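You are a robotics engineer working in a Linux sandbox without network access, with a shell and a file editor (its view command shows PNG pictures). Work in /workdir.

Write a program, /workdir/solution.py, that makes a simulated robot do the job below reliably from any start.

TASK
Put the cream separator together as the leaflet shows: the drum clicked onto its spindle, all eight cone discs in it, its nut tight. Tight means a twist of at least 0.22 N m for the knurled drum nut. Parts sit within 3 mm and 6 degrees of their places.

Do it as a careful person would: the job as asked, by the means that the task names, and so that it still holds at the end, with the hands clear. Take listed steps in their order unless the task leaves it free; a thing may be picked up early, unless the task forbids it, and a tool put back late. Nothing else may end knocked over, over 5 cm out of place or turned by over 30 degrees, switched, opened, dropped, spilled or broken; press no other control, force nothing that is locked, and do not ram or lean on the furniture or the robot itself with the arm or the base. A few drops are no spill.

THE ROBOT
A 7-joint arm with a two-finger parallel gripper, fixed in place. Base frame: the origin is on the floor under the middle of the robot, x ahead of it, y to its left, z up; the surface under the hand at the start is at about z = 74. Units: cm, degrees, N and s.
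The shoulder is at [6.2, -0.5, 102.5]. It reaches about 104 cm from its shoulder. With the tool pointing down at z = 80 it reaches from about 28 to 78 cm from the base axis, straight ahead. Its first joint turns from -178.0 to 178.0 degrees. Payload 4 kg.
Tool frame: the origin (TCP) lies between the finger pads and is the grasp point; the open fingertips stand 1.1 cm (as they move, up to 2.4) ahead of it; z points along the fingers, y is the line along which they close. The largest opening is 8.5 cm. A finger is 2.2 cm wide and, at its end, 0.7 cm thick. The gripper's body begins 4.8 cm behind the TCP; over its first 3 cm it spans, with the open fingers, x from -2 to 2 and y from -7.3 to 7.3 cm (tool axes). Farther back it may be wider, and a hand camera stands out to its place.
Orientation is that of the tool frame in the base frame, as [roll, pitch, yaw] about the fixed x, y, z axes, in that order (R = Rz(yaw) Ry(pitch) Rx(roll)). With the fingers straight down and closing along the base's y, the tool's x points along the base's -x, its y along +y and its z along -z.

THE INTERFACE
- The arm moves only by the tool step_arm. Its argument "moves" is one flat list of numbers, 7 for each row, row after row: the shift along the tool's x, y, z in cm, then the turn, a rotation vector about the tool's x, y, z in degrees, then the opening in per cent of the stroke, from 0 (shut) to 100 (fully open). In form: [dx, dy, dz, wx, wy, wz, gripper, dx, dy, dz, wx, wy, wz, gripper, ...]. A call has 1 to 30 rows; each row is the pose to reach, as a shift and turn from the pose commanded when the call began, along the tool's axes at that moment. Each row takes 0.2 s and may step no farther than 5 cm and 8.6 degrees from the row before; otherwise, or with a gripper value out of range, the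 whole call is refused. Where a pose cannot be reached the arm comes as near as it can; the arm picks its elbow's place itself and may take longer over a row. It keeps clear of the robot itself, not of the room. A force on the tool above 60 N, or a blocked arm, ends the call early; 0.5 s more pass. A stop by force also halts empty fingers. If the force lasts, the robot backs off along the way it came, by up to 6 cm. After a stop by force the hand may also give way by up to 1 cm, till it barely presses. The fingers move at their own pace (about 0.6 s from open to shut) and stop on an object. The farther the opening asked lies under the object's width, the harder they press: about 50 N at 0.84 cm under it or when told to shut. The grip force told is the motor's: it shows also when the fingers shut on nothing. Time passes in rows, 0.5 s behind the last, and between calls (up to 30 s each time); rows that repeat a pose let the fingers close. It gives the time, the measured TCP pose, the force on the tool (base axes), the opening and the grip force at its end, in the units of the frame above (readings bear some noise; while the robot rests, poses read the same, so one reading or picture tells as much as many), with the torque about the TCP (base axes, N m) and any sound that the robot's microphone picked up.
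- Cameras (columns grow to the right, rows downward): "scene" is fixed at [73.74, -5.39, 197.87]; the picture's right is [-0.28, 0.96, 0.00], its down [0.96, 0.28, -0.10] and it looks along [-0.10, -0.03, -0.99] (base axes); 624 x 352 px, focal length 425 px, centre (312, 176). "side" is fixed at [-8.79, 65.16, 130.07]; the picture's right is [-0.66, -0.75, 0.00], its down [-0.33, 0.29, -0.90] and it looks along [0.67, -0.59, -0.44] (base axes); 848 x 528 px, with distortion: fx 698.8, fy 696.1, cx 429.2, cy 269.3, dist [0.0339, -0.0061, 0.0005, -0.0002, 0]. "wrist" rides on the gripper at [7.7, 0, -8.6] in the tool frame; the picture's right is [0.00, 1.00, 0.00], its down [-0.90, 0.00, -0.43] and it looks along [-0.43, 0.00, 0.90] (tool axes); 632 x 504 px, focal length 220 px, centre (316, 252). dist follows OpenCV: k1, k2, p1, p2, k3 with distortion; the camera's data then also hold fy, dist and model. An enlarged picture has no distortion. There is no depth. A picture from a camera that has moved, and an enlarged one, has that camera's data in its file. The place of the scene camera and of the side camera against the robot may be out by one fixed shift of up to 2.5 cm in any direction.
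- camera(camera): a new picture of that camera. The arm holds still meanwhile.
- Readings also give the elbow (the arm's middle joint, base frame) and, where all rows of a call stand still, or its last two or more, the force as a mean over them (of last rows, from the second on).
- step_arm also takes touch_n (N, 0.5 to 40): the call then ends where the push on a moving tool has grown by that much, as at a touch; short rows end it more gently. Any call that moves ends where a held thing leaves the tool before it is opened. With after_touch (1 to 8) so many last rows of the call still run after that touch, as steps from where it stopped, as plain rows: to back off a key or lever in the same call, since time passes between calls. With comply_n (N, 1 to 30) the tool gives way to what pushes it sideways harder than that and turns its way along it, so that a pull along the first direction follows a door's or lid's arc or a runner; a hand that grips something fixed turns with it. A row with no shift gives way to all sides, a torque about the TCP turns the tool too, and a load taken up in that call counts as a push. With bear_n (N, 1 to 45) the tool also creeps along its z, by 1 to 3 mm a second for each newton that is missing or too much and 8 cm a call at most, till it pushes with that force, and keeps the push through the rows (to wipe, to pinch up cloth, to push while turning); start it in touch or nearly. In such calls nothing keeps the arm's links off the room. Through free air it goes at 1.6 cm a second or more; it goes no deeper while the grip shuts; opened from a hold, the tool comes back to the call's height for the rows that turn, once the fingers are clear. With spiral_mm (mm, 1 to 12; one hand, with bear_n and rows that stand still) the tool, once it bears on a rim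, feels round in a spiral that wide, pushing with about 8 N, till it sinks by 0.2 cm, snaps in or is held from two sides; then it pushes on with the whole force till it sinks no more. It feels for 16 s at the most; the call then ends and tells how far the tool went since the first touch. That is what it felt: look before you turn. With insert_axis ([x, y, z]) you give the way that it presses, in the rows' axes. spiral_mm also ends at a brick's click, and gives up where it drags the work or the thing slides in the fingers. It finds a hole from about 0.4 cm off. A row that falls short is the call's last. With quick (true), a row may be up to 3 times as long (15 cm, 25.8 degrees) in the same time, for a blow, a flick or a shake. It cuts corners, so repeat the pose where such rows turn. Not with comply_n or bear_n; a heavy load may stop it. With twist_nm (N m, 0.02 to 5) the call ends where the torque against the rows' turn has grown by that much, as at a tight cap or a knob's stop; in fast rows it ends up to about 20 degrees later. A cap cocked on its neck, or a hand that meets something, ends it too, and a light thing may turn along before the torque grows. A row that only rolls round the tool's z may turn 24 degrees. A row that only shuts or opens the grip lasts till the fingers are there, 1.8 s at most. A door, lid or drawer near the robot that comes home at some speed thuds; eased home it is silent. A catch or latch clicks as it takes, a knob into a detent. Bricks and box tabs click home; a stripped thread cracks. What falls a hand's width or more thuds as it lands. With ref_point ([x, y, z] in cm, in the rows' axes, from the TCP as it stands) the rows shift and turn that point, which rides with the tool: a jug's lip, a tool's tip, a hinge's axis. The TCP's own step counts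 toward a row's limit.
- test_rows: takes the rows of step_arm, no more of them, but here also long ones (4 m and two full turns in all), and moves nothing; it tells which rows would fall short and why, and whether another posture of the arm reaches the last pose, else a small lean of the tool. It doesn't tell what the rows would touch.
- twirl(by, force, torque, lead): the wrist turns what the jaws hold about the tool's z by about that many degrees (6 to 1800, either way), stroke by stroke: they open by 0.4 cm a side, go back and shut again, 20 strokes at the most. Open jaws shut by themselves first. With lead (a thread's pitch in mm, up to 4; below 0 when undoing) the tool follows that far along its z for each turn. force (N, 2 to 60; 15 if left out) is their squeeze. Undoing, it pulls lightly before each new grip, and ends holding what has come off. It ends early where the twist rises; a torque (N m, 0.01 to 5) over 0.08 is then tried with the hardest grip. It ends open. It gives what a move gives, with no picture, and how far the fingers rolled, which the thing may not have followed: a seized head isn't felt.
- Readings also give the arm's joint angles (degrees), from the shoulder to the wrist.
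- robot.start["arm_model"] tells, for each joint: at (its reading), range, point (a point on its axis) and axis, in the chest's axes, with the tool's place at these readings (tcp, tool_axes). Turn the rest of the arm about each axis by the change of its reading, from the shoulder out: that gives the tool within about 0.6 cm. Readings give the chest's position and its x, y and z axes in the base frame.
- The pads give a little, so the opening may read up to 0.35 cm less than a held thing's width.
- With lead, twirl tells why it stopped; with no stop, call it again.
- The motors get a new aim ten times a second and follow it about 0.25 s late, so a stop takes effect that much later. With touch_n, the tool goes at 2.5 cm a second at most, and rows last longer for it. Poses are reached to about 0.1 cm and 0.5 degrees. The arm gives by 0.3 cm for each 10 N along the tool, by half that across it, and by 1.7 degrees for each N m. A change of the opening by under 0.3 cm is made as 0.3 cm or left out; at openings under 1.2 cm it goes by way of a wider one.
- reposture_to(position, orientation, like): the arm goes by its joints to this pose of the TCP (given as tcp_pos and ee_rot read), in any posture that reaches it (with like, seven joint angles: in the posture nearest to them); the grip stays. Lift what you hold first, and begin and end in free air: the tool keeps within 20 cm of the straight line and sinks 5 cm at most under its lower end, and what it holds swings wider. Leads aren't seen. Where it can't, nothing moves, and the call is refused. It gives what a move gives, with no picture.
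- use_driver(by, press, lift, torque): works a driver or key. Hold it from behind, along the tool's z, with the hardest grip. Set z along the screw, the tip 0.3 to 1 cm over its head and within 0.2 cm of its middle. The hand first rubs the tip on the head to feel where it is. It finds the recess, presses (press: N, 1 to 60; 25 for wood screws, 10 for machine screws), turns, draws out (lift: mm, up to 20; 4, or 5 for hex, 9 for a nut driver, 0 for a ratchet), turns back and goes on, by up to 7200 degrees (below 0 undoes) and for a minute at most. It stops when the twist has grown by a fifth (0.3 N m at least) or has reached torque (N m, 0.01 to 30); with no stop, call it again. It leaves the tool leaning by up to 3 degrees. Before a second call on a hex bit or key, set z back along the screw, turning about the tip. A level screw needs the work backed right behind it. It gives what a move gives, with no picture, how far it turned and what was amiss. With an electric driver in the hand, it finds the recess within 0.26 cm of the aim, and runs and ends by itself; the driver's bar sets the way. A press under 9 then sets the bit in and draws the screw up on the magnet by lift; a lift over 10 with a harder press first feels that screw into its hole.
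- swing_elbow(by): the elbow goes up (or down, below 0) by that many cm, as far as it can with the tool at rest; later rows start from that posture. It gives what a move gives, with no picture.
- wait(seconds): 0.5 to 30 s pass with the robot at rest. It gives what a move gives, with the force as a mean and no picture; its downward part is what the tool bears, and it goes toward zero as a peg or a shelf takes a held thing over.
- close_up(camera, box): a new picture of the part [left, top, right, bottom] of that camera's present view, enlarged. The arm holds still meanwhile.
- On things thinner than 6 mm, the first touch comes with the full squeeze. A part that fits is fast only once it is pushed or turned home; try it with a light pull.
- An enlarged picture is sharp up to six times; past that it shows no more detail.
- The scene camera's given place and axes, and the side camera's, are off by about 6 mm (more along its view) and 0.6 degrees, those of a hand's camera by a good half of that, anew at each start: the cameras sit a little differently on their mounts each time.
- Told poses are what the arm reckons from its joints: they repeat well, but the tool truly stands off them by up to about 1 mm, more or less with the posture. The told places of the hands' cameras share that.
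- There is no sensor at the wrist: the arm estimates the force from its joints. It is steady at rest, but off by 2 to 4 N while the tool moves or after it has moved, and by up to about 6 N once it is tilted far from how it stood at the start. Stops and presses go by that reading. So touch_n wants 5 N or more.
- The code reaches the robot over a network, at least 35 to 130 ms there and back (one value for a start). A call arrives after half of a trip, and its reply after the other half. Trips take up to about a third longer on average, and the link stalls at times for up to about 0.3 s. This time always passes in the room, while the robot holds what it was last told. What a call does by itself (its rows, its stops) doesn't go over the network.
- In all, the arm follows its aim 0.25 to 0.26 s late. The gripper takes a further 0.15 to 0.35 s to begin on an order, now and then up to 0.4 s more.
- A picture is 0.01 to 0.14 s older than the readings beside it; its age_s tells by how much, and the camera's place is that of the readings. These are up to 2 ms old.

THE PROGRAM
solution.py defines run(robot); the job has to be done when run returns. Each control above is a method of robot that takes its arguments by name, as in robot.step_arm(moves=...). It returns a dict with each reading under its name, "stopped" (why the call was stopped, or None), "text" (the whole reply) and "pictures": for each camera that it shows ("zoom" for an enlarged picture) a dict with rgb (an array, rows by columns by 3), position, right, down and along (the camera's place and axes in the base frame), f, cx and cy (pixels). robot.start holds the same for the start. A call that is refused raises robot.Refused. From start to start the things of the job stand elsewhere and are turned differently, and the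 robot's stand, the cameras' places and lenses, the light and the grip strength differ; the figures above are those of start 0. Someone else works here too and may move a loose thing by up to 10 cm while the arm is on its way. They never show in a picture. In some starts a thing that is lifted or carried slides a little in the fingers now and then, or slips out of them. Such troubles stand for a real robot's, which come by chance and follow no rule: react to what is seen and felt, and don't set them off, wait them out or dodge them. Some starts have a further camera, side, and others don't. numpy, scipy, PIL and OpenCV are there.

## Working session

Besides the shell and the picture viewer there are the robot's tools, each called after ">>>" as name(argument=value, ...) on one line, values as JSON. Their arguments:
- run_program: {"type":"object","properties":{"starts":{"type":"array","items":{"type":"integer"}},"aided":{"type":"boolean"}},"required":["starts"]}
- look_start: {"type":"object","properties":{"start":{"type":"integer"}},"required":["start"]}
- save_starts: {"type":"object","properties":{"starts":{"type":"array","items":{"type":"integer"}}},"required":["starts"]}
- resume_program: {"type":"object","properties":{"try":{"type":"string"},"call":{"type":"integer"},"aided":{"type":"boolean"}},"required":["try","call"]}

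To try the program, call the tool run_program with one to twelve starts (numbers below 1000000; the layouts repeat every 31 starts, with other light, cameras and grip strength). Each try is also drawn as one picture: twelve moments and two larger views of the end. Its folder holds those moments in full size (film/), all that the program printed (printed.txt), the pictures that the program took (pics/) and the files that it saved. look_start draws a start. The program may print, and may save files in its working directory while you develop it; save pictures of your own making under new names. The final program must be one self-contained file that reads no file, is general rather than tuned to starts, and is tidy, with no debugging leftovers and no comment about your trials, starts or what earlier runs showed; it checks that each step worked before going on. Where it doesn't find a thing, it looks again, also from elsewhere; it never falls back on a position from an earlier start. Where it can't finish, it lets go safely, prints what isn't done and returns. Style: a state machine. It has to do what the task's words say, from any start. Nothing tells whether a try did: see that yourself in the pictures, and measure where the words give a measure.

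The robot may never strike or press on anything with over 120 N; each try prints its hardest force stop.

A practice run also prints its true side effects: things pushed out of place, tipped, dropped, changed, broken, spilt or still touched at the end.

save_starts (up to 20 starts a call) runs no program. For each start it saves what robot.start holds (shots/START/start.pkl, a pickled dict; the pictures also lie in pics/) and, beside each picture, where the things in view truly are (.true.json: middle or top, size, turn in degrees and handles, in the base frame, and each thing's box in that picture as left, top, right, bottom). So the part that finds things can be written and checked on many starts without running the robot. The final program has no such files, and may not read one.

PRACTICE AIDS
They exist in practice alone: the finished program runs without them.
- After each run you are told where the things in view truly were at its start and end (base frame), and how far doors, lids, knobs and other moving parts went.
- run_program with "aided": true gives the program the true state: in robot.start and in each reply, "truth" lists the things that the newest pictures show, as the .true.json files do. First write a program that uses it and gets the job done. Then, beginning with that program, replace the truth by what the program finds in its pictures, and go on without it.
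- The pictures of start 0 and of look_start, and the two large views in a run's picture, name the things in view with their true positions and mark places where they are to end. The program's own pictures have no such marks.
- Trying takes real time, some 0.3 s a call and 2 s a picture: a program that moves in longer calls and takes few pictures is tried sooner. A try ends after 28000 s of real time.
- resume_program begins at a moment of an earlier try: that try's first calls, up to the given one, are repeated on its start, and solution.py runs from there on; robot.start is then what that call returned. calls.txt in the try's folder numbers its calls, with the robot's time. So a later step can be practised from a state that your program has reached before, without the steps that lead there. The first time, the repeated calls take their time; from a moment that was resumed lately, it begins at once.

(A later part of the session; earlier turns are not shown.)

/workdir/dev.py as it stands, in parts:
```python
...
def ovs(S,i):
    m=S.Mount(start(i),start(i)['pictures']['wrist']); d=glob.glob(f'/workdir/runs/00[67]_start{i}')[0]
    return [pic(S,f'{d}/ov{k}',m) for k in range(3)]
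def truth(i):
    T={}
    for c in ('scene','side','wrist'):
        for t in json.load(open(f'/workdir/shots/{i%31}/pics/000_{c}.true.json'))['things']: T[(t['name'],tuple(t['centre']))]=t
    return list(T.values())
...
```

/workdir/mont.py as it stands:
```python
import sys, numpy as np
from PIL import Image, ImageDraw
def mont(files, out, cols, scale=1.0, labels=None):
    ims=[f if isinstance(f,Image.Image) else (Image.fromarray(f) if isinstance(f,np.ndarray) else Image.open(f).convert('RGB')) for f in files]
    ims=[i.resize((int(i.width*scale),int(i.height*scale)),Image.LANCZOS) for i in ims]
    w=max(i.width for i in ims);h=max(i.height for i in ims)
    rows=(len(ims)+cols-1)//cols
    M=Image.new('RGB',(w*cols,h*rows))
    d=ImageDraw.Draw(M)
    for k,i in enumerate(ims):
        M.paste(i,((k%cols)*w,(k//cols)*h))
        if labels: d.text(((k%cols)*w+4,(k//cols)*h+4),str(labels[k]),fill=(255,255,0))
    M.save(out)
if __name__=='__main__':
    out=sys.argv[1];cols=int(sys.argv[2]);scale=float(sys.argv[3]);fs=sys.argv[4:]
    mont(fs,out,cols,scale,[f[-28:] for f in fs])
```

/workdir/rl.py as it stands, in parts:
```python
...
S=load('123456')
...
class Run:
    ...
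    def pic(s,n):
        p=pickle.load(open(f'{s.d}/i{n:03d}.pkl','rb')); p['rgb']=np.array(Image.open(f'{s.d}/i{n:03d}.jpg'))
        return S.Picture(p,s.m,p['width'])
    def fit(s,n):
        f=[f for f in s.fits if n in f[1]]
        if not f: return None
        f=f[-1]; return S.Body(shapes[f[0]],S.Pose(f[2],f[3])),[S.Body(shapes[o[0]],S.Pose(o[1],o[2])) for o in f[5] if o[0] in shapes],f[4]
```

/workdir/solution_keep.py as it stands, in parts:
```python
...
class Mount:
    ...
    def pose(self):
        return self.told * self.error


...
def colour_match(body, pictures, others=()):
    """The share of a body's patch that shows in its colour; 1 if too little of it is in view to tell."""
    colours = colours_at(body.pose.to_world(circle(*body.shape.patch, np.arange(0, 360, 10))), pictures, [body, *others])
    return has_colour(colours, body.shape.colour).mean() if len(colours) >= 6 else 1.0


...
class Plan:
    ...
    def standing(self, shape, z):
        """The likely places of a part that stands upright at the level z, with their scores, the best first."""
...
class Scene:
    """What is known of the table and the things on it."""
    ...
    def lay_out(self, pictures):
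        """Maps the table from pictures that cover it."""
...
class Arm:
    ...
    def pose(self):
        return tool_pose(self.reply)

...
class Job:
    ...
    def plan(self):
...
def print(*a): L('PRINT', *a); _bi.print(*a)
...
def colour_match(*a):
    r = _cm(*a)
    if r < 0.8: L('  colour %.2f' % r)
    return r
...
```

>>> run_program(starts=[2])

```text
start 2: the program ran to its end; ended at 16 s after 26 calls; force stops 0; side effects: none; picture: runs/015_start2/film.png
truly, at the start (base frame, cm): rubber ring middle [64.5, 28.0, 76.0], turned -86.0 degrees; cone disc middle [46.7, 37.2, 77.1], turned -86.0 degrees; cone disc middle [47.4, 28.7, 77.1], turned -86.0 degrees; cone disc middle [48.0, 20.3, 77.1], turned -86.0 degrees; cone disc middle [48.7, 11.8, 77.1], turned -86.0 degrees; cone disc middle [55.2, 37.9, 77.1], turned -86.0 degrees; cone disc middle [55.8, 29.4, 77.1], turned -86.0 degrees; cone disc middle [56.5, 20.9, 77.1], turned -86.0 degrees; cone disc middle [57.1, 12.4, 77.1], turned -86.0 degrees; necked disc middle [63.7, 38.5, 77.8], turned -86.0 degrees; drum hood middle [51.5, -25.6, 78.4], turned -105.0 degrees; milk spout middle [68.3, -20.5, 78.2], turned -89.0 degrees; cream spout middle [80.9, -37.4, 75.8], turned 80.0 degrees; float chamber middle [53.2, -39.3, 75.9], turned -90.0 degrees; float middle [76.0, 17.4, 75.1], turned -18.0 degrees; milk tank middle [60.3, -56.6, 78.2], turned -95.0 degrees
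truly, at the end (base frame, cm): rubber ring middle [64.5, 28.0, 76.0], turned -86.0 degrees; cone disc middle [46.7, 37.2, 77.1], turned -86.0 degrees; cone disc middle [47.4, 28.7, 77.1], turned -86.0 degrees; cone disc middle [48.0, 20.3, 77.1], turned -86.0 degrees; cone disc middle [48.7, 11.8, 77.1], turned -86.0 degrees; cone disc middle [55.2, 37.9, 77.1], turned -86.0 degrees; cone disc middle [55.8, 29.4, 77.1], turned -86.0 degrees; cone disc middle [56.5, 20.9, 77.1], turned -86.0 degrees; cone disc middle [57.1, 12.4, 77.1], turned -86.0 degrees; necked disc middle [63.7, 38.5, 77.8], turned -86.0 degrees; drum hood middle [51.5, -25.6, 78.4], turned -105.0 degrees; milk spout middle [68.3, -20.5, 78.2], turned -89.0 degrees; cream spout middle [80.9, -37.4, 75.8], turned 80.0 degrees; float chamber middle [53.2, -39.3, 75.9], turned -90.0 degrees; float middle [76.0, 17.4, 75.1], turned -18.0 degrees; milk tank middle [60.3, -56.6, 78.2], turned -95.0 degrees
start [ 7.72  0.09 -8.7 ] [-25.409  -0.103  89.93 ] f 219.9 c 316.0 252.0
{'position': array([ 37.17,  12.25, 115.27]), 'right': array([-0.001,  1.   , -0.002]), 'down': array([0.903, 0.002, 0.429]), 'along': array([ 0.429, -0.001, -0.903]), 'f': 219.9, 'cx': 316.0, 'cy': 252.0, 'age_s': 0.024} [44.89, 12.16, 106.57] [180.0, 0.0, -180.0]
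dict_keys(['stopped', 'text', 'taken', 'pictures'])
cam [ 7.72  0.07 -8.7 ] [-25.404  -0.098  89.914] f 219.9 c 316.0 252.0
zoom [ 7.72  0.07 -8.7 ] [-25.409  -0.1    89.915] f 284.8 c 316.0 326.4
zoom [ 7.714  0.056 -8.66 ] [-25.397  -0.114  89.983] f 284.8 c 316.0 326.4
zoom2 [ 7.743  0.044 -8.69 ] [-25.441  -0.067  89.946] f 923.5 c 278.2 218.4
cam [ 7.733  0.044 -8.69 ] [-25.429  -0.063  89.948] f 219.9 c 316.0 252.0
zoom [ 7.773  0.053 -8.676] [-25.505  -0.051  89.965] f 284.8 c 316.0 326.4
zoom2 [ 7.735  0.066 -8.681] [-25.451  -0.058  89.957] f 923.5 c 278.2 218.4
cam [ 7.737  0.066 -8.701] [-25.47   -0.062  89.959] f 219.9 c 316.0 252.0
zoom [ 7.77   0.081 -8.687] [-25.499  -0.115  89.991] f 284.8 c 316.0 326.4
zoom2 [ 7.768  0.083 -8.668] [-25.478  -0.12   89.982] f 923.5 c 278.2 218.4
cam [ 7.768  0.083 -8.668] [-25.484  -0.122  89.986] f 219.9 c 316.0 252.0
```

```bash
cd /workdir && grep -B2 -A1 "hand-tcp" runs/014_start2/log.txt runs/014_start14/log.txt runs/014_start0/log.txt | cut -c1-220; ls runs/014_start2 | head -20; head -c 1500 runs/014_start2/calls.txt
```

```text
runs/014_start2/log.txt-  c10 t23 step_30  p[45.71 -6.54 20.66] e[ 0.02 -0.   -0.07] 0.3 F[ 1 -1 -1] w0.00/29 q[-54  31 -56 101  17  61  80] 
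runs/014_start2/log.txt-  c11 t24 step_1  p[45.73 -6.51 20.67] e[ 0.04  0.03 -0.06] 0.3 F[ 1 -1 -1] w0.00/29 q[-54  31 -56 101  17  61  80] 
runs/014_start2/log.txt:  hand-tcp [-0.02  0.11  0.02]
runs/014_start2/log.txt-  c13 t27 step_14  p[ 56.97 -11.36  21.35] e[ 0.02 -0.08  0.01] 0.1 F[ 1  0 -2] w0.00/29 q[-60  43 -54  88   6  55  72] mean force: [1.51, -0.75, -1.63]
runs/014_start2/log.txt:  hand-tcp [-0.    0.14 -0.02]
runs/014_start2/log.txt-  c15 t31 step_17  p[56.92 -2.27 33.93] e[ 0.04 -0.01  0.04] 0.2 F[ 1 -2 -2] w0.00/29 q[-20  21 -26  78  10  71  -8] mean force: [1.31, -2.5, -2.18]
runs/014_start2/log.txt:  hand-tcp [ 0.07  0.12 -0.01]
runs/014_start2/log.txt-  c17 t35 step_16  p[63.56 -3.42 24.85] e[ 0.   -0.05  0.  ] 0.4 F[ 0 -1 -1] w0.00/29 q[-12  49 -14  44   3  96 -41] mean force: [0.53, -0.86, -0.96]
--
runs/014_start14/log.txt-  c10 t25 step_30  p[43.49  4.2  20.76] e[ 0.04  0.13 -0.02] 0.4 F[-1  1  0] w0.00/31 q[-45  30 -62 105  18  60  79] 
runs/014_start14/log.txt-  c11 t26 step_2  p[43.5   4.08 20.74] e[ 0.05  0.01 -0.04] 0.2 F[-1  0 -1] w0.00/30 q[-45  30 -62 105  18  60  79] 
runs/014_start14/log.txt:  hand-tcp [-0.06 -0.03  0.  ]
runs/014_start14/log.txt-  c13 t30 step_15  p[55.69  2.54 21.39] e[ 0.08 -0.01 -0.02] 0.1 F[-1  0 -2] w0.00/31 q[-49  42 -58  92   8  53  71] mean force: [-0.95, -0.36, -1.37]
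runs/014_start14/log.txt:  hand-tcp [-0.12 -0.02 -0.01]
runs/014_start14/log.txt-  c15 t34 step_17  p[53.13 11.22 33.89] e[ 0.04  0.09 -0.05] 0.1 F[-1 -1  0] w0.00/30 q[ -9  18 -31  83  11  70  -9] mean force: [-1.26, -0.62, -0.39]
runs/014_start14/log.txt:  hand-tcp [-0.14  0.   -0.01]
runs/014_start14/log.txt-  c17 t38 step_16  p[59.81 11.81 24.79] e[ 0.02 -0.02 -0.07] 0.3 F[-1 -1 -1] w0.00/31 q[  1  45 -18  53   5  93 -42] mean force: [-1.06, -0.98, -1.62]
--
runs/014_start0/log.txt-  c10 t23 step_30  p[41.66 -6.78 20.69] e[ 0.09  0.04 -0.08] 0.4 F[0 0 2] w0.00/28 q[-61  25 -57 108  13  58  84] 
runs/014_start0/log.txt-  c11 t25 step_2  p[41.65 -6.7  20.78] e[0.08 0.12 0.01] 0.3 F[0 0 1] w0.00/27 q[-60  25 -57 108  13  58  84] 
runs/014_start0/log.txt:  hand-tcp [-0.02 -0.13  0.05]
runs/014_start0/log.txt-  c13 t28 step_14  p[ 52.79 -11.74  21.37] e[ 0.03  0.08 -0.03] 0.3 F[0 1 3] w0.00/27 q[-66  38 -53  95   0  52  78] mean force: [0.03, 0.84, 2.49]
runs/014_start0/log.txt:  hand-tcp [-0.06 -0.13  0.04]
runs/014_start0/log.txt-  c15 t32 step_18  p[52.79 -2.86 33.94] e[0.04 0.04 0.02] 0.2 F[ 1 -2  1] w0.00/27 q[-23  15 -26  86   8  69  -7] mean force: [0.77, -1.56, 1.34]
runs/014_start0/log.txt:  hand-tcp [-0.16 -0.14  0.01]
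runs/014_start0/log.txt-  c17 t36 step_14  p[59.28 -4.11 24.82] e[-0.03  0.03 -0.03] 0.1 F[2 0 3] w0.00/27 q[-16  42 -16  58   3  90 -41] mean force: [2.03, 0.06, 2.74]
calls.txt
film
film.png
fits.pkl
i001.jpg
i001.pkl
i002.jpg
i002.pkl
i003.jpg
i003.pkl
i004.jpg
i004.pkl
i005.jpg
i005.pkl
i006.jpg
i006.pkl
i007.jpg
i007.pkl
i008.jpg
i008.pkl
1 1.1 s wait
2 1.1 s camera
3 6.6 s reposture_to
4 7.9 s step_arm
5 7.9 s close_up
6 9.9 s step_arm
7 10.0 s close_up
8 12.3 s step_arm
9 12.4 s close_up
10 14.6 s step_arm
11 14.6 s close_up
12 22.8 s step_arm
13 23.6 s step_arm
14 23.6 s close_up
15 27.0 s step_arm
16 27.1 s close_up
17 31.1 s step_arm
18 31.1 s close_up
19 34.9 s step_arm
20 35.0 s close_up
21 38.5 s step_arm
22 38.6 s close_up
23 71.9 s step_arm
24 72.0 s close_up
25 76.8 s step_arm
26 76.8 s close_up
27 83.8 s step_arm
28 83.9 s close_up
29 88.1 s step_arm
30 88.1 s close_up
31 90.3 s step_arm
32 90.4 s close_up
33 91.3 s step_arm
34 93.0 s step_arm
35 93.8 s step_arm
36 95.2 s step_arm
37 96.8 s step_arm
38 96.8 s close_up
39 103.4 s step_arm
40 105.2 s step_arm
41 105.2 s close_up
42 106.0 s step_arm
43 110.0 s step_arm
44 112.4 s step_arm
45 113.5 s step_arm
46 113.6 s close_up
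47 119.2 s step_arm
48 119.2 s close_up
49 120.9 s step_arm
50 120.9 s close_up
51 123.0 s step_arm
52 123.1 s close_up
53 124.0 s step_arm
54 125.8 s step_arm
55 126.5 s step_arm
56 127.9 s step_arm
57 129.7 s step_arm
58 129.7 s close_up
59 133.3 s step_arm
60 133.4 s close_up
61 134.2 s step_arm
62 139.3 s step_arm
63 140.9 s step_arm
64 143.1 s step_arm
65 144.7 s step_arm
66 145.4 s step_arm
67 146.4 s step_arm
68 146.4 s close_up
69 154.4 s step_arm
70 155.6 s step_arm
71 155.6 s close_up
72 159.4 s step_arm
73 159.5 s close_up
74 161.5 s step_arm
75 161.6 s close_up
76 162.4 s step_arm
77 164.2 s step_arm
78 165.0 s step
```

```bash
cd /workdir && cat ed.py lg.sh && grep -n "^[A-Z]" runs/014_start0/log.txt | cut -c1-150 | sed -n 1,70p
```

```text
def sub(path,*pairs):
    path='/workdir/src/'+path; import glob; path=glob.glob(path+'*')[0]
    s=open(path).read()
    for a,b in zip(pairs[::2],pairs[1::2]):
        if s.count(a)!=1: print('!! MATCHES',s.count(a),repr(a[:70])); continue
        s=s.replace(a,b)
    open(path,'w').write(s)
def between(path,a,b,new):
    path='/workdir/src/'+path; import glob; path=glob.glob(path+'*')[0]
    s=open(path).read(); i=s.index(a); j=s.index(b,i+1) if b else len(s); open(path,'w').write(s[:i]+new+s[j:])
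#!/bin/bash
# lg.sh RUN FROM TO : the log between two patterns, shortened
sed -n "/$2/,/$3/p" runs/$1/log.txt | sed -E 's/mean force: \[[^]]*\]( \| )?//; s/ q\[[^]]*\]//; s/the force on the tool changed by as much as was asked.*as the tool got/TOUCH/; s/ +/ /g; s/\[ /[/g; s/ \]/]/g' | cut -c1-${W:-230}
1:SURVEY drum base (c0)
22:CHOOSE drum base (c20)
26:PLAN drum base (c24)
28:APPROACH drum base (c24)
38:GRASP drum base (c31)
49:CARRY drum base (c37)
51:SET drum base (c38)
56:PRINT set: the drum base does not sit right in the fingers
57:RECOVER drum base (c39)
62:SURVEY drum base (c43)
75:CHOOSE drum base (c54)
76:PRINT choose: the drum base was not found
77:RECOVER drum base (c54)
79:SURVEY drum base (c55)
96:CHOOSE drum base (c68)
101:PLAN drum base (c73)
103:APPROACH drum base (c73)
114:GRASP drum base (c79)
122:CARRY drum base (c85)
125:SET drum base (c87)
133:RELEASE drum base (c90)
136:CHECK drum base (c92)
142:PLAN drum base (c98)
144:APPROACH drum base (c98)
153:GRASP drum base (c104)
161:CARRY drum base (c110)
163:SET drum base (c111)
169:FASTEN drum base (c115)
171:RELEASE drum base (c116)
176:CHECK drum base (c120)
178:CHOOSE rubber ring (c121)
179:PLAN rubber ring (c121)
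181:APPROACH rubber ring (c121)
190:GRASP rubber ring (c128)
198:CARRY rubber ring (c134)
200:SET rubber ring (c135)
207:RELEASE rubber ring (c140)
210:CHECK rubber ring (c142)
212:CHOOSE cone disc (c143)
213:PLAN cone disc (c143)
214:PRINT plan: no hold was found for the cone disc
215:RECOVER cone disc (c143)
218:SURVEY cone disc (c145)
229:CHOOSE cone disc (c156)
230:PLAN cone disc (c156)
231:PRINT plan: no hold was found for the cone disc
232:RECOVER cone disc (c156)
234:SURVEY cone disc (c157)
248:CHOOSE cone disc (c170)
249:PLAN cone disc (c170)
250:PRINT plan: no hold was found for the cone disc
251:RECOVER cone disc (c170)
253:SURVEY cone disc (c171)
262:CHOOSE cone disc (c180)
263:PLAN cone disc (c180)
264:PRINT plan: no hold was found for the cone disc
265:RECOVER cone disc (c180)
267:SURVEY cone disc (c181)
280:CHOOSE cone disc (c192)
281:PLAN cone disc (c192)
282:PRINT plan: no hold was found for the cone disc
283:RECOVER cone disc (c192)
285:FINISH cone disc (c193)
287:PRINT not done: cone disc, necked disc, drum hood, drum nut, milk spout, cream spout, float chamber, float, milk tank, plug
```

```bash
cd /workdir && sed -n '21p;94,95p;178,213p;227,228p' runs/014_start0/log.txt | sed -E 's/mean force: \[[^]]*\]( \| )?//; s/ +/ /g' | cut -c1-700; cat show.py rl.py; ls runs/014_start0/i0[3-5]*.jpg | tail -25
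```

```text
 mount [-0.05 -0.1 -0.34] [-0.17 -0.11 -0.13] housing [58.45 -2.92 74.04] label 180 [('milk tank', [46.0, -57.0], 0), ('milk spout', [75.0, -11.0], 0), ('cream spout', [73.0, -33.0], 0), ('float chamber', [51.0, -39.0], 0), ('float', [74.0, 21.0], 0), ('necked disc', [62.0, 37.0], 0), ('rubber ring', [62.0, 27.0], 0), ('plug', [63.0, 12.0], 0), ('cone disc', [45.0, 37.0], 0), ('cone disc', [46.0, 11.0], 0), ('cone disc', [45.0, 28.0], 0), ('cone disc', [54.0, 37.0], 0), ('cone disc', [46.0, 20.0], 0), ('cone disc', [54.0, 29.0], 0), ('cone disc', [54.0, 12.0], 0), ('cone disc', [54.0, 20.0], 0), ('drum hood', [47.0, -25.0], 0), ('drum nut', [44.0, 0.0], 0), ('drum base', [59.0, -22.0], 106)]
 fit drum base i[22, 23, 24, 25, 26, 27] sup 0.48 n1295 p[ 57.59 -27.37 4.1 ] rel[ -0.87 -24.46 4.06] moved[-0.04 -0.02 0.02] tilt 106.5
 mount [-0.05 -0.1 -0.34] [-0.17 -0.11 -0.13] housing [58.45 -2.92 74.04] label 180 [('milk tank', [46.0, -57.0], 0), ('milk spout', [75.0, -11.0], 0), ('cream spout', [73.0, -33.0], 0), ('float chamber', [51.0, -39.0], 0), ('float', [74.0, 21.0], 0), ('necked disc', [62.0, 37.0], 0), ('rubber ring', [62.0, 27.0], 0), ('plug', [63.0, 12.0], 0), ('cone disc', [45.0, 37.0], 0), ('cone disc', [44.0, -0.0], 0), ('cone disc', [54.0, 37.0], 0), ('cone disc', [46.0, 11.0], 0), ('cone disc', [46.0, 20.0], 0), ('cone disc', [45.0, 28.0], 0), ('cone disc', [54.0, 20.0], 0), ('cone disc', [54.0, 12.0], 0), ('drum hood', [47.0, -25.0], 0), ('drum nut', [70.0, -40.0], 90), ('drum base', [58.0, -27.0], 10
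CHOOSE rubber ring (c121)
PLAN rubber ring (c121)
 plan final=True side 270 lean 40 r3 | [58.45 -2.92 82.74] side 195 drop 1.6 rise 11.7 cost 3.9 6.9 cpu 1.4
APPROACH rubber ring (c121)
 c122 t315 step_30 p[65.4 24.12 24.04] e[ 0.04 -0.08 0.04] 0.1 F[1 0 3] w1.49/0 q[ -1 46 -13 62 -29 71 87] 
 c123 t316 step_5 p[65.66 26.01 18.02] e[0. 0.07 0.02] 0.3 F[1 0 3] w1.49/0 q[ -2 51 -16 66 -31 62 98] 
 near necked disc i44 0.89
 near cone disc i44 0.76
 c125 t320 step_3 {'touch_n': 12} p[65.63 25.93 9.92] e[-0.03 -0.01 -0.02] 0.2 F[2 0 4] w1.49/0 q[ -2 57 -16 70 -32 55 104] 
 fit rubber ring i[45] sup 1.00 n142 p[62.48 26.73 1.83] rel[ 4.03 29.64 1.78] moved[-0.02 -0.07 0.03] tilt 0.5
 c127 t322 step_2 {'touch_n': 12} p[65.76 25.85 6.4 ] e[ 0. -0.01 -0.04] 0.3 F[1 0 6] w1.49/0 q[ -3 61 -17 70 -32 52 106] 
 fit rubber ring i[45, 46] sup 1.00 n287 p[62.49 26.73 1.82] rel[ 4.03 29.65 1.77] moved[ 0.01 0. -0.01] tilt 1.0
GRASP rubber ring (c128)
 c129 t323 step_1 p[65.76 25.84 6.08] e[-0.02 -0.01 -0.02] 0.3 F[2 0 5] w1.49/0 q[ -3 61 -17 69 -32 52 107] 
 c130 t325 step_6 {'touch_n': 9} p[65.74 25.85 3.91] e[-0.04 -0. 0.01] 0.3 F[2 0 5] w1.49/0 q[ -3 63 -18 69 -32 51 108] 
 c131 t326 step_1 p[65.75 25.85 3.95] e[-0.03 -0. 0.05] 0.2 F[2 0 5] w1.49/0 q[ -3 63 -18 69 -32 51 108] 
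 c132 t327 step_2 p[65.74 25.85 3.96] e[-0.03 -0. 0.05] 0.3 F[2 1 6] w0.72/50 q[ -3 63 -18 70 -32 50 108] 
 c133 t329 step_5 p[65.83 25.87 9.85] e[ 0.05 0.02 -0.05] 0.2 F[1 2 2] w0.72/49 q[ -3 58 -17 69 -31 55 104] 
 fit rubber ring i[47] sup 0.89 n128 p[62.65 26.53 7.83] rel[ 4.2 29.45 7.79] moved[ 0.08 -0.19 0.13] tilt 1.3
 held [-0.14 -0.08 -0.15] 1.5
CARRY rubber ring (c134)
 c135 t335 step_26 p[58.6 -6.22 22.74] e[-0.07 0.03 0.09] 0.2 F[0 2 3] w0.67/49 q[-26 18 -9 117 -61 20 89] 
SET rubber ring (c135)
 fit rubber ring i[48] sup 0.95 n128 p[58.57 -3.05 20.65] rel[ 0.12 -0.13 20.6 ] moved[ 0.18 -0.16 0.12] tilt 0.4
 c137 t336 step_1 p[58.65 -6.21 22.02] e[-0.01 0.03 0.12] 0.3 F[0 3 2] w0.67/49 q[-27 19 -10 117 -63 19 92] 
 c138 t336 step_1 p[58.71 -6.19 21.82] e[ 0.04 0.07 -0.02] 0.3 F[0 2 2] w0.67/50 q[-27 19 -10 117 -64 18 92] 
 c139 t337 step_1 p[58.62 -6.24 21.98] e[-0.02 0.04 0.08] 0.1 F[0 2 2] w0.67/49 q[-27 19 -10 117 -63 19 92] 
 c140 t343 step_27 {'touch_n': 6.5} p[58.67 -6.18 12.54] e[0.01 0.06 0.09] 0.2 F[0 1 2] w0.67/49 q[ -25 31 -8 123 -118 19 150] 
 held [-0.11 -0.07 -0.19] 1.6
RELEASE rubber ring (c140)
 c141 t345 step_2 p[58.67 -6.2 12.53] e[0.01 0.02 0.05] 0.2 F[0 1 2] w1.49/0 q[ -25 31 -8 123 -118 19 150] 
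 c142 t347 step_7 p[58.63 -6.23 22.59] e[-0.04 -0.01 0.01] 0.1 F[0 0 2] w1.49/0 q[-27 18 -11 117 -60 19 88] 
CHECK rubber ring (c142)
 fit rubber ring i[49] sup 0.99 n107 p[58.57 -3.1 8.78] rel[ 0.12 -0.19 8.74] moved[0.02 0.01 0.04] tilt 0.1
CHOOSE cone disc (c143)
PLAN cone disc (c143)
 fit drum nut i[50, 51, 52, 53, 54] sup 0.48 n214 p[ 70.39 -39.77 1.9 ] rel[ 11.94 -36.86 1.86] moved[0.09 0.02 0. ] tilt 90.0
 mount [-0.05 -0.1 -0.34] [-0.17 -0.11 -0.13] housing [58.45 -2.92 74.04] label 180 [('milk tank', [46.0, -57.0], 0), ('milk spout', [75.0, -11.0], 0), ('cream spout', [73.0, -33.0], 0), ('float chamber', [51.0, -39.0], 0), ('float', [74.0, 21.0], 0), ('necked disc', [62.0, 37.0], 0), ('plug', [63.0, 12.0], 0), ('cone disc', [45.0, 37.0], 0), ('cone disc', [54.0, 37.0], 0), ('cone disc', [46.0, 20.0], 0), ('cone disc', [46.0, 11.0], 0), ('cone disc', [45.0, 28.0], 0), ('cone disc', [54.0, 29.0], 0), ('cone disc', [54.0, 12.0], 0), ('cone disc', [44.0, -0.0], 0), ('drum hood', [47.0, -25.0], 0), ('drum nut', [70.0, -40.0], 90)]
"""show.py RUN n1 n2 a:b ... : the program's pictures with the fits drawn in"""
from rl import *
import sys
R=Run(sys.argv[1]); ims=[];L=[]
ns=[a for a in sys.argv[2:] if not a.startswith('-')]
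for n in [n for a in ns for n in (range(int(a.split(':')[0]),int(a.split(':')[1])+1) if ':' in a else [int(a)])]:
    try: p=R.pic(n)
    except FileNotFoundError: continue
    f=R.fit(n)
    if f and '-raw' not in sys.argv: ims.append(overlay(S,p,[f[0]],f[1])); L.append('%d %s %.2f'%(n,f[0].shape.name,f[2]))
    else: ims.append(p.rgb); L.append(n)
cols=min(len(ims),4 if len(ims)>6 or len(ims)==4 else 3)
mont(ims,'v/a.png',cols,1 if len(ims)<3 else .8 if cols==3 else .65,L)
from dev import *
S=load('123456')
np.set_printoptions(precision=2,suppress=True,linewidth=200)
shapes={v.name:v for v in vars(S).values() if isinstance(v,S.Shape)}
class Run:
    def __init__(s,name):
        s.d=glob.glob('/workdir/runs/'+name)[0]; s.i=int(s.d.split('start')[1].split('_')[0])
        s.fits=pickle.load(open(s.d+'/fits.pkl','rb'))
        last=sorted(glob.glob(s.d+'/i*.pkl'))[-1]; p=pickle.load(open(last,'rb'))
        s.m=S.Mount(start(s.i),start(s.i)['pictures']['wrist']); s.m.error=S.Pose(*p['err'])
        if 'told' in p: s.m.told=S.Pose(*p['told'])
        if 'gains' in p: s.m.gains=p['gains']
    def pic(s,n):
        p=pickle.load(open(f'{s.d}/i{n:03d}.pkl','rb')); p['rgb']=np.array(Image.open(f'{s.d}/i{n:03d}.jpg'))
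        return S.Picture(p,s.m,p['width'])
    def fit(s,n):
        f=[f for f in s.fits if n in f[1]]
        if not f: return None
        f=f[-1]; return S.Body(shapes[f[0]],S.Pose(f[2],f[3])),[S.Body(shapes[o[0]],S.Pose(o[1],o[2])) for o in f[5] if o[0] in shapes],f[4]
runs/014_start0/i035.jpg
runs/014_start0/i036.jpg
runs/014_start0/i037.jpg
runs/014_start0/i038.jpg
runs/014_start0/i039.jpg
runs/014_start0/i040.jpg
runs/014_start0/i041.jpg
runs/014_start0/i042.jpg
runs/014_start0/i043.jpg
runs/014_start0/i044.jpg
runs/014_start0/i045.jpg
runs/014_start0/i046.jpg
runs/014_start0/i047.jpg
runs/014_start0/i048.jpg
runs/014_start0/i049.jpg
runs/014_start0/i050.jpg
runs/014_start0/i051.jpg
runs/014_start0/i052.jpg
runs/014_start0/i053.jpg
runs/014_start0/i054.jpg
runs/014_start0/i055.jpg
runs/014_start0/i056.jpg
runs/014_start0/i057.jpg
runs/014_start0/i058.jpg
runs/014_start0/i059.jpg
```

```bash
cd /workdir && cat t6.py dev.py t5.py mkexp.py; grep -h -A1 "^CHECK rubber" runs/01[0-4]*/log.txt | grep fit
```

```text
"""t6.py RUN[:a:b] or start-number ... : survey replay"""
from rl import *
import sys
ims=[]; _f=S.fit; sup=[]
def f2(*a,**k): r=_f(*a,**k); sup.append((round(r.support,2),round(r.body.pose.tilt))); return r
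for name in sys.argv[1:]:
    sc=S.Scene()
    if name.isdigit():
        ps=ovs(S,int(name)); sc.lay_out(ps); H=sc.plan.standing(S.HOUSING,74)[0][0]; sc.stack=[S.fit(H,ps,(1,1,.1,.01,.01),reach=.8,free_mount=True).body]
    else:
        n,a,b=(name.split(':')+[1,4])[:3]; R=Run(n); ps=[R.pic(n) for n in range(int(a),int(b)+1)]; sc.stack=[R.fit(5)[0]]
    sc.lay_out(ps); S.fit=f2; sup.clear(); t=time.time()
    for sh in S.SEARCH_ORDER: sc.find_standing(sh,8 if sh is S.DISC else 1)
    sc.find_fixtures(); blobs=sc.strays(); miss=[sh for sh in S.SEARCH_ORDER if sum(b.shape is sh for b in sc.loose)<(8 if sh is S.DISC else 1)]
    for sh in miss: sc.find_fallen(sh)
    S.fit=_f; print(name,len(sc.loose),[m.name for m in miss],sc.loose[-1].pose.p,[int(len(b)*.04) for b in blobs[:5]],[(float(a),b) for a,b in sorted(sup)[::-1][:3]],'%.0fs'%(time.time()-t))
    im=np.zeros(sc.top.shape+(3,),np.uint8); num=sc.plan.nearest(S.is_smooth,74)[1]
    for k,p in enumerate(ps): v,c=sc.plan.view(p,75); im[num==k]=v[num==k]
    for b in blobs: ix=tuple(np.rint((b-sc.plan.low)/.2).astype(int).T); im[ix]=im[ix]//2+np.array([127,0,0],np.uint8)
    P=np.concatenate([sc.plan.xy,np.full(sc.top.shape+(1,),74.5)],-1)
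    for th in sc.things():
        d=np.min([th.distance(P+[0,0,z]) for z in ((0,1,2,3,5) if isinstance(th,S.Body) else (0,))],0); im[np.abs(d-.1)<.1]=(255,0,255)
    im[cv2.morphologyEx(np.uint8(sc.top),cv2.MORPH_GRADIENT,np.ones((2,2)))>0]=(0,255,0)
    ims.append(im[::-1,::-1][30:-30,30:-30].copy())
mont(ims,'v/a.png',min(len(ims),3),1 if len(ims)<3 else .68,sys.argv[1:])
import glob, pickle, json, time
from PIL import Image
from mont import mont
def load(parts='123456'):
    src=''.join(open(f).read() for f in sorted(glob.glob('/workdir/src/p[%s]*.py'%parts)))
    open('/tmp/sol_dev.py','w').write(src)
    import importlib.util,sys
    sp=importlib.util.spec_from_file_location('sol_dev','/tmp/sol_dev.py'); m=importlib.util.module_from_spec(sp); sys.modules['sol_dev']=m; sp.loader.exec_module(m); return m
import numpy as np, cv2
def start(i): return pickle.load(open(f'/workdir/shots/{i%31}/start.pkl','rb'))
def pic(S,path,mount,w=None):
    p=pickle.load(open(path+'.pkl','rb')); p['rgb']=np.array(Image.open(path+'.png').convert('RGB'))
    return S.Picture(p,mount,p['width'] if w is None else w)
def ovs(S,i):
    m=S.Mount(start(i),start(i)['pictures']['wrist']); d=glob.glob(f'/workdir/runs/00[67]_start{i}')[0]
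    return [pic(S,f'{d}/ov{k}',m) for k in range(3)]
def truth(i):
    T={}
    for c in ('scene','side','wrist'):
        for t in json.load(open(f'/workdir/shots/{i%31}/pics/000_{c}.true.json'))['things']: T[(t['name'],tuple(t['centre']))]=t
    return list(T.values())
def overlay(S,p,bodies,others=(),k=1,img=None,col=(255,0,255)):
    if img is None:
        img=cv2.resize(p.rgb,None,fx=k,fy=k,interpolation=cv2.INTER_CUBIC).copy()
        e=cv2.morphologyEx(cv2.resize(p.free,None,fx=k,fy=k),cv2.MORPH_GRADIENT,np.ones((2,2)))>0; img[e]=(0,255,255)
    for b in bodies:
        pts,_=S.visible_edges(p,b,[o for o in others if o is not b])
        for u in p.project(pts): cv2.circle(img,tuple(int(round(x)) for x in (u+.5)*k-.5),1,col,-1)
    return img
from dev import *
import sys
S=load('123456')
np.set_printoptions(precision=1,suppress=True,linewidth=200)
rng=np.random.default_rng(0)
for k in range(200):
    q=np.array([rng.uniform(-60,60),rng.uniform(10,70),0,rng.uniform(40,120),rng.uniform(-80,80),rng.uniform(-100,100),rng.uniform(-160,160)])
    r=S.posture(S.pose_at(q))
    assert r is not None and np.abs(r-q).max()<1e-4,(q,r)
class Rb:
    def wait(s,**k): return s.start
    def camera(s,**k): return s.start
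import os; SHOW=os.environ.get('SHOW','rubber ring').split(',')
for i in map(int,sys.argv[1:]):
    rb=Rb(); rb.start=start(i); J=S.Job(rb); sc=J.scene
    ps=ovs(S,i); sc.lay_out(ps)
    H=sc.plan.standing(S.HOUSING,74)[0][0]
    H=S.fit(H,ps,(1,1,.1,.01,.01),reach=.8,free_mount=True).body; H.pose=H.pose.spun(180); sc.stack=[H]
    for sh in S.SEARCH_ORDER: sc.find_standing(sh,J.missing(sh))
    sc.find_fixtures(); J.missing(S.DRUM) and sc.find_fallen(S.DRUM); J.inspect=lambda b:None
    print('START',i,H.pose.p)
    while J.steps:
        try:
            J.choose()
            while True:
                t=time.time(); J.plan()
                if J.part.shape.name in SHOW or not J.final: print('  %-14s %s lean %4d side %3d/%3d drop %.1f cost %.1f %.1f  %.1fs'%(J.part.shape.name,'final' if J.final else 'stop ',J.pick.hold.lean,J.pick.hold.side,J.place.hold.side,J.place.drop,J.pick.cost,J.place.cost,time.time()-t), '' if J.final else J.place.part.p)
                J.part.pose=J.place.part
                if J.final: break
            sc.loose.remove(J.part)
        except S.Setback as e: print('  !!',e)
        sc.stack.append(S.Body(J.steps[0].shape,J.goal())); J.steps.pop(0)
"""mkexp.py RUN bodyfile : an experiment that starts from a resumed moment, with the run's camera mount"""
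from rl import *
import sys
R=Run(sys.argv[1])
src=''.join(open(f).read() for f in sorted(glob.glob('/workdir/src/p[1-9]*.py')))+open('/workdir/src/z_debug.py').read()
src+=f'''
def mk(robot):
    class W: pass
    w=W(); w.Refused=robot.Refused
    for k in ('step_arm','close_up','reposture_to','twirl','wait','camera'): setattr(w,k,getattr(robot,k))
    w.start=dict(robot.start); w.start['pictures']=robot.camera(camera='wrist')['pictures']
    if 'tcp_pos' not in w.start: w.start.update({{k:v for k,v in robot.wait(seconds=.5).items() if k!='pictures'}})
    J=Job(w); _n['job']=J; m=J.arm.mount
    m.told=Pose(np.array({R.m.told.R.tolist()}),np.array({R.m.told.p.tolist()})); m.error=Pose(np.array({R.m.error.R.tolist()}),np.array({R.m.error.p.tolist()}))
    return J
'''+open(sys.argv[2]).read()
open('/workdir/solution.py','w').write(src)
  fit rubber ring i[19] sup 0.84 n154 p[58.31  2.14  8.42] rel[-0.02 -0.    8.35] moved[-0.02 -0.   -0.35] tilt 0.2
  fit rubber ring i[21] sup 1.00 n94 p[58.27  2.04  8.54] rel[-0.06 -0.11  8.48] moved[ 0.04 -0.01 -0.22] tilt 0.4
  fit rubber ring i[21] sup 1.00 n114 p[58.55 12.26  8.62] rel[0.06 0.06 8.59] moved[ 0.06 -0.04 -0.11] tilt 0.5
  fit rubber ring i[49] sup 0.99 n107 p[58.57 -3.1   8.78] rel[ 0.12 -0.19  8.74] moved[0.02 0.01 0.04] tilt 0.1
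  fit rubber ring i[21] sup 1.00 n116 p[58.53 12.26  8.64] rel[0.04 0.07 8.58] moved[ 0.04 -0.03 -0.12] tilt 0.7
  fit rubber ring i[29] sup 1.00 n121 p[63.22 -2.87  8.53] rel[-0.09 -0.1   8.5 ] moved[ 0.01  0.   -0.2 ] tilt 0.7
```

```bash
cd /workdir && python3 show.py 014_start0 43 49 -raw
```

```text
(no output)
```

View /workdir/v/a.png

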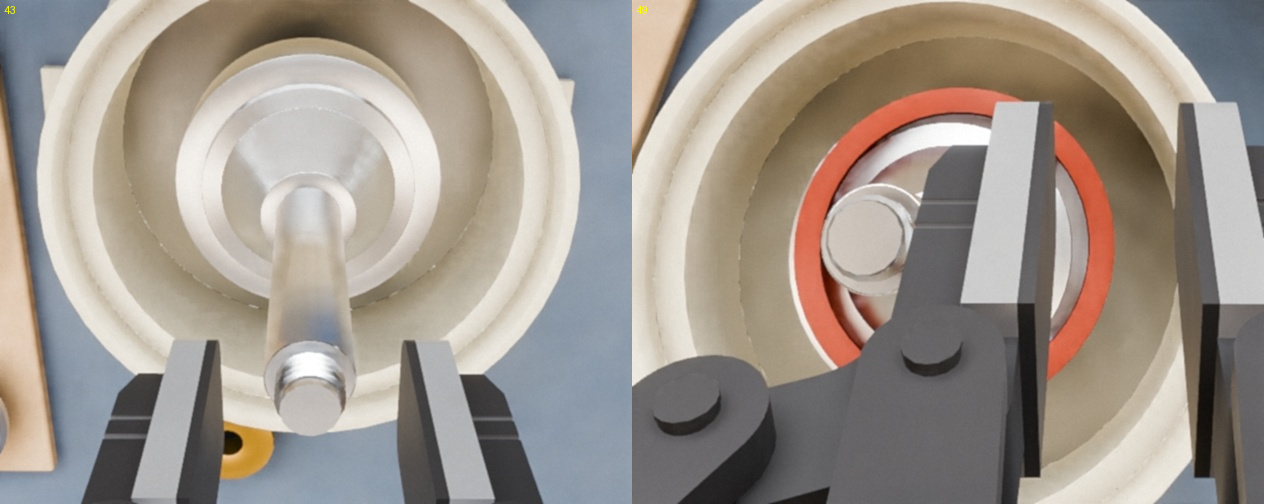

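```bash
cd /workdir && for r in runs/013_* runs/014_*; do echo $r; grep -A2 "^FASTEN drum base" $r/log.txt | sed -E 's/ q\[[^]]*\]//; s/ +/ /g' | cut -c1-330 | grep -v "^[A-Z]"; grep -A2 "^CHECK drum base" $r/log.txt | grep fit | tail -1; done
```

```text
runs/013_start0
runs/013_start14
 c39 t95 step_5 {'bear_n': 45} p[58.83 12.36 14.49] e[ 0.24 0.09 -1.32] 0.7 F[-4 -1 22] w1.57/37 mean force: [-4.73, -0.94, 19.16] | heard: snap
  fit drum base i[15] sup 0.98 n345 p[58.54 12.23  6.37] rel[0.05 0.03 6.35] moved[0.05 0.03 0.05] tilt 0.1
runs/013_start2
runs/014_start0
 c116 t301 step_5 {'bear_n': 45} p[58.85 -2.83 14.81] e[ 0.27 0.12 -1.04] 0.8 F[-3 3 28] w1.61/50 mean force: [-4.01, 2.79, 23.9] | heard: snap
  fit drum base i[43] sup 0.98 n345 p[58.52 -2.93  6.41] rel[ 0.06 -0.01  6.37] moved[-0.04 -0.01  0.07] tilt 0.2
runs/014_start14
 c38 t99 step_5 {'bear_n': 45} p[58.82 12.35 15.04] e[ 0.22 0.07 -1.31] 0.3 F[-5 -1 22] w1.57/36 mean force: [-4.44, -1.22, 17.16] | heard: snap
  fit drum base i[15] sup 0.98 n345 p[58.56 12.21  6.4 ] rel[0.07 0.02 6.34] moved[0.07 0.02 0.04] tilt 0.1
runs/014_start2
 c61 t141 step_5 {'bear_n': 45} p[63.57 -2.77 14.66] e[ 0.34 -0.05 -1.16] 0.9 F[ 1 -1 22] w1.57/36 mean force: [0.19, -0.51, 17.64] | heard: snap
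  fit drum base i[23] sup 0.99 n345 p[63.37 -2.79  6.38] rel[ 0.06 -0.02  6.36] moved[-0.04 -0.02  0.06] tilt 0.1
```

```bash
cd /workdir && ls runs/014_start14 | grep -v "^i0" | grep -v "^i1"; ls runs/014_start14/film runs/014_start14/pics | head -30; python3 -c "
from dev import *
for t in truth(14):
    if 'ring' in t['name']: print(t)
"; cat start0/pics/000_scene.json | head -c 600; ls start0/pics shots/0/pics
```

```text
calls.txt
film
film.png
fits.pkl
log.txt
pics
printed.txt
solution.py
runs/014_start14/film:
00_0s.png
01_25s.png
02_76s.png
03_93s.png
04_112s.png
05_131s.png
06_149s.png
07_178s.png
08_220s.png
09_259s.png
10_370s.png
11_465s.png

runs/014_start14/pics:
000_scene.json
000_scene.png
000_side.json
000_side.png
000_wrist.json
000_wrist.png
002_wrist.json
002_wrist.png
006_zoom.json
006_zoom.png
008_zoom.json
008_zoom.png
011_zoom.json
011_zoom.png
013_zoom.json
{'name': 'rubber ring', 'centre': [64.9, 47.2, 76.0], 'size': [7.2, 7.2, 0.5], 'yaw': -70.0, 'tilt': 0, 'foot_top_z': [75.8, 76.3], 'box': [362, 334, 387, 353]}
{"position": [73.74, -5.39, 197.87], "right": [-0.2779, 0.9606, 0.0], "down": [0.9554, 0.2764, -0.1041], "along": [-0.1, -0.0289, -0.9946], "f": 425.3, "cx": 312.0, "cy": 176.0, "age_s": 0.11}shots/0/pics:
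000_scene.json
000_scene.png
000_scene.true.json
000_side.json
000_side.png
000_side.true.json
000_wrist.json
000_wrist.png
000_wrist.true.json

start0/pics:
000_scene.json
000_scene.png
000_side.json
000_side.png
000_wrist.json
000_wrist.png
```

```bash
cd /workdir && python3 - <<'EOF'
from rl import *
a=Run('014_start14'); b=Run('014_start2'); c=Run('014_start0')
ims=[a.pic(15).rgb,a.pic(21).rgb,b.pic(29).rgb,c.pic(49).rgb]
mont(ims,'v/a.png',2,1,['14 drum','14 ring','2 ring','0 ring'])
EOF
```

```text
(no output)
```

View /workdir/v/a.png

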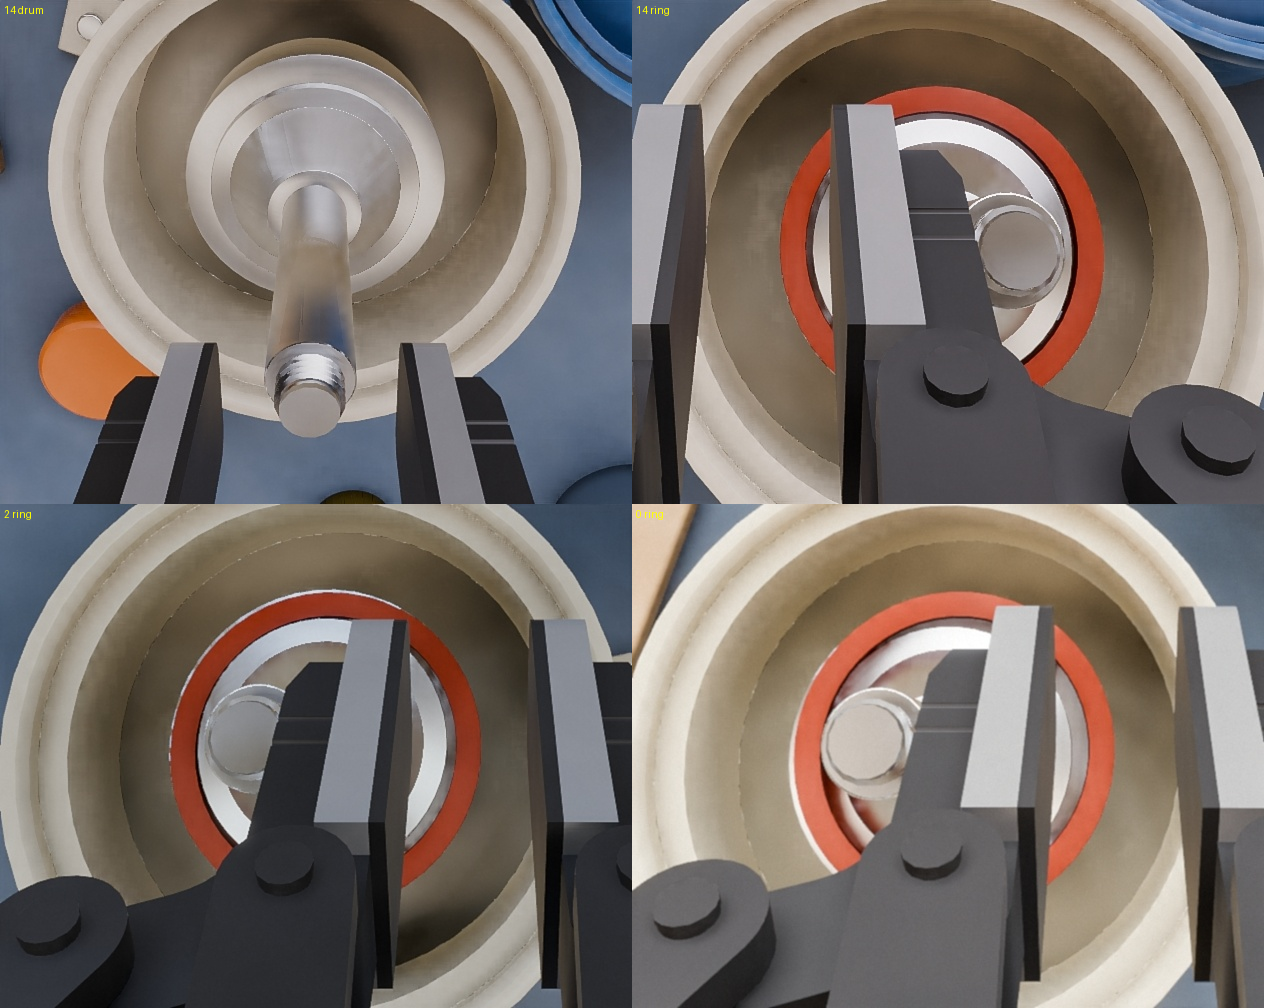

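```bash
cd /workdir && cat > t7.py <<'EOF'
"""t7.py RUN:a:b ... : candidate scores"""
from rl import *
import sys
for name in sys.argv[1:]:
    sc=S.Scene()
    if name.isdigit():
        ps=ovs(S,int(name)); sc.lay_out(ps); H=sc.plan.standing(S.HOUSING,74)[0][0]; sc.stack=[S.fit(H,ps,(1,1,.1,.01,.01),reach=.8,free_mount=True).body]
    else:
        n,a,b=(name.split(':')+[1,4])[:3]; R=Run(n); ps=[R.pic(n) for n in range(int(a),int(b)+1)]; sc.stack=[R.fit(5)[0]]
    sc.lay_out(ps); print(name)
    for sh in S.SEARCH_ORDER:
        out=[]; n=8 if sh is S.DISC else 1
        c=sorted(((b,s) for lv in {S.ON_BOARD.get(sh,0),0} for b,s in sc.plan.standing(sh,74+lv) if s>.5),key=lambda e:-e[1])
        seen=[]
        for b,s in c:
            if any(np.linalg.norm(b.pose.p[:2]-q)<2 for q in seen): continue
            seen.append(b.pose.p[:2])
            if len(seen)>n+2: break
            f=S.fit(b,ps,(.3,.3,.1,1,1),sc.stack,reach=.25); out.append('(%.0f %.0f %.0f) %.2f/%.2f/%.1f'%(*b.pose.p-74*S.UP,s,f.support,S.colour_match(f.body,ps,sc.stack)))
        print('  ',sh.name,' '.join(out))
EOF
python3 t7.py 014_start0:1:4 014_start0:22:27 2>&1 | cut -c1-400
```

```text
014_start0:1:4
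   milk tank (46 -57 0) 0.83/0.51/1.0
   milk spout (75 -11 0) 0.93/0.88/0.5
   cream spout (73 -33 0) 0.88/0.87/0.8
   float chamber (51 -39 0) 0.67/0.65/1.0 (70 -32 0) 0.52/0.29/0.4
   float (74 21 0) 0.96/0.78/1.0 (62 37 0) 0.86/0.35/0.6 (44 1 0) 0.65/0.18/0.4
   necked disc (62 37 2) 0.82/0.73/1.0
   rubber ring (62 27 2) 0.80/0.76/1.0 (63 38 0) 0.61/0.32/0.4 (61 37 2) 0.57/0.29/0.3
   plug (63 12 1) 0.77/0.75/1.0
   cone disc (44 -0 0) 0.72/0.29/0.9 (45 37 2) 0.71/0.86/1.0 (46 11 2) 0.69/0.77/1.0 (54 37 2) 0.67/0.80/1.0 (45 28 2) 0.66/0.85/1.0 (46 20 2) 0.65/0.81/1.0 (87 43 2) 0.64/0.30/1.0 (54 12 2) 0.64/0.83/1.0 (54 29 2) 0.64/0.83/1.0 (54 20 2) 0.63/0.88/1.0
   drum hood (47 -25 0) 0.85/0.82/1.0 (70 -35 0) 0.58/0.33/0.5 (70 -30 0) 0.56/0.30/0.5
   drum nut (44 0 0) 0.96/0.76/1.0
   drum base (62 37 0) 0.74/0.32/0.9 (45 37 0) 0.63/0.38/1.0 (73 21 0) 0.62/0.20/0.9
014_start0:22:27
   milk tank (46 -57 0) 0.80/0.59/1.0
   milk spout (75 -11 0) 0.91/0.84/0.6
   cream spout (73 -33 0) 0.89/0.84/0.8
   float chamber (51 -39 0) 0.70/0.71/1.0 (71 -32 0) 0.55/0.29/0.4 (74 21 0) 0.52/0.22/1.0
   float (74 21 0) 0.96/0.76/1.0 (62 37 0) 0.83/0.31/0.7 (44 -0 0) 0.67/0.37/0.2
   necked disc (62 37 2) 0.85/0.67/0.9
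   rubber ring (62 27 2) 0.81/0.75/1.0 (62 38 0) 0.55/0.34/0.3
   plug (63 12 1) 0.57/0.72/0.6
   cone disc (44 -0 0) 0.77/0.31/0.9 (45 37 2) 0.74/0.84/1.0 (54 37 2) 0.71/0.81/1.0 (46 11 2) 0.69/0.82/1.0 (46 20 2) 0.69/0.85/1.0 (45 28 2) 0.68/0.83/1.0 (54 20 2) 0.67/0.83/1.0 (54 12 2) 0.65/0.79/1.0 (54 29 2) 0.64/0.79/1.0 (63 38 2) 0.53/0.28/0.4
   drum hood (47 -25 0) 0.84/0.83/1.0 (69 -32 0) 0.55/0.29/0.5 (69 -35 0) 0.52/0.29/0.5
   drum nut (44 0 0) 0.97/0.77/1.0
   drum base (62 37 0) 0.68/0.34/0.9 (45 37 0) 0.64/0.36/1.0 (73 21 0) 0.62/0.22/0.9
```

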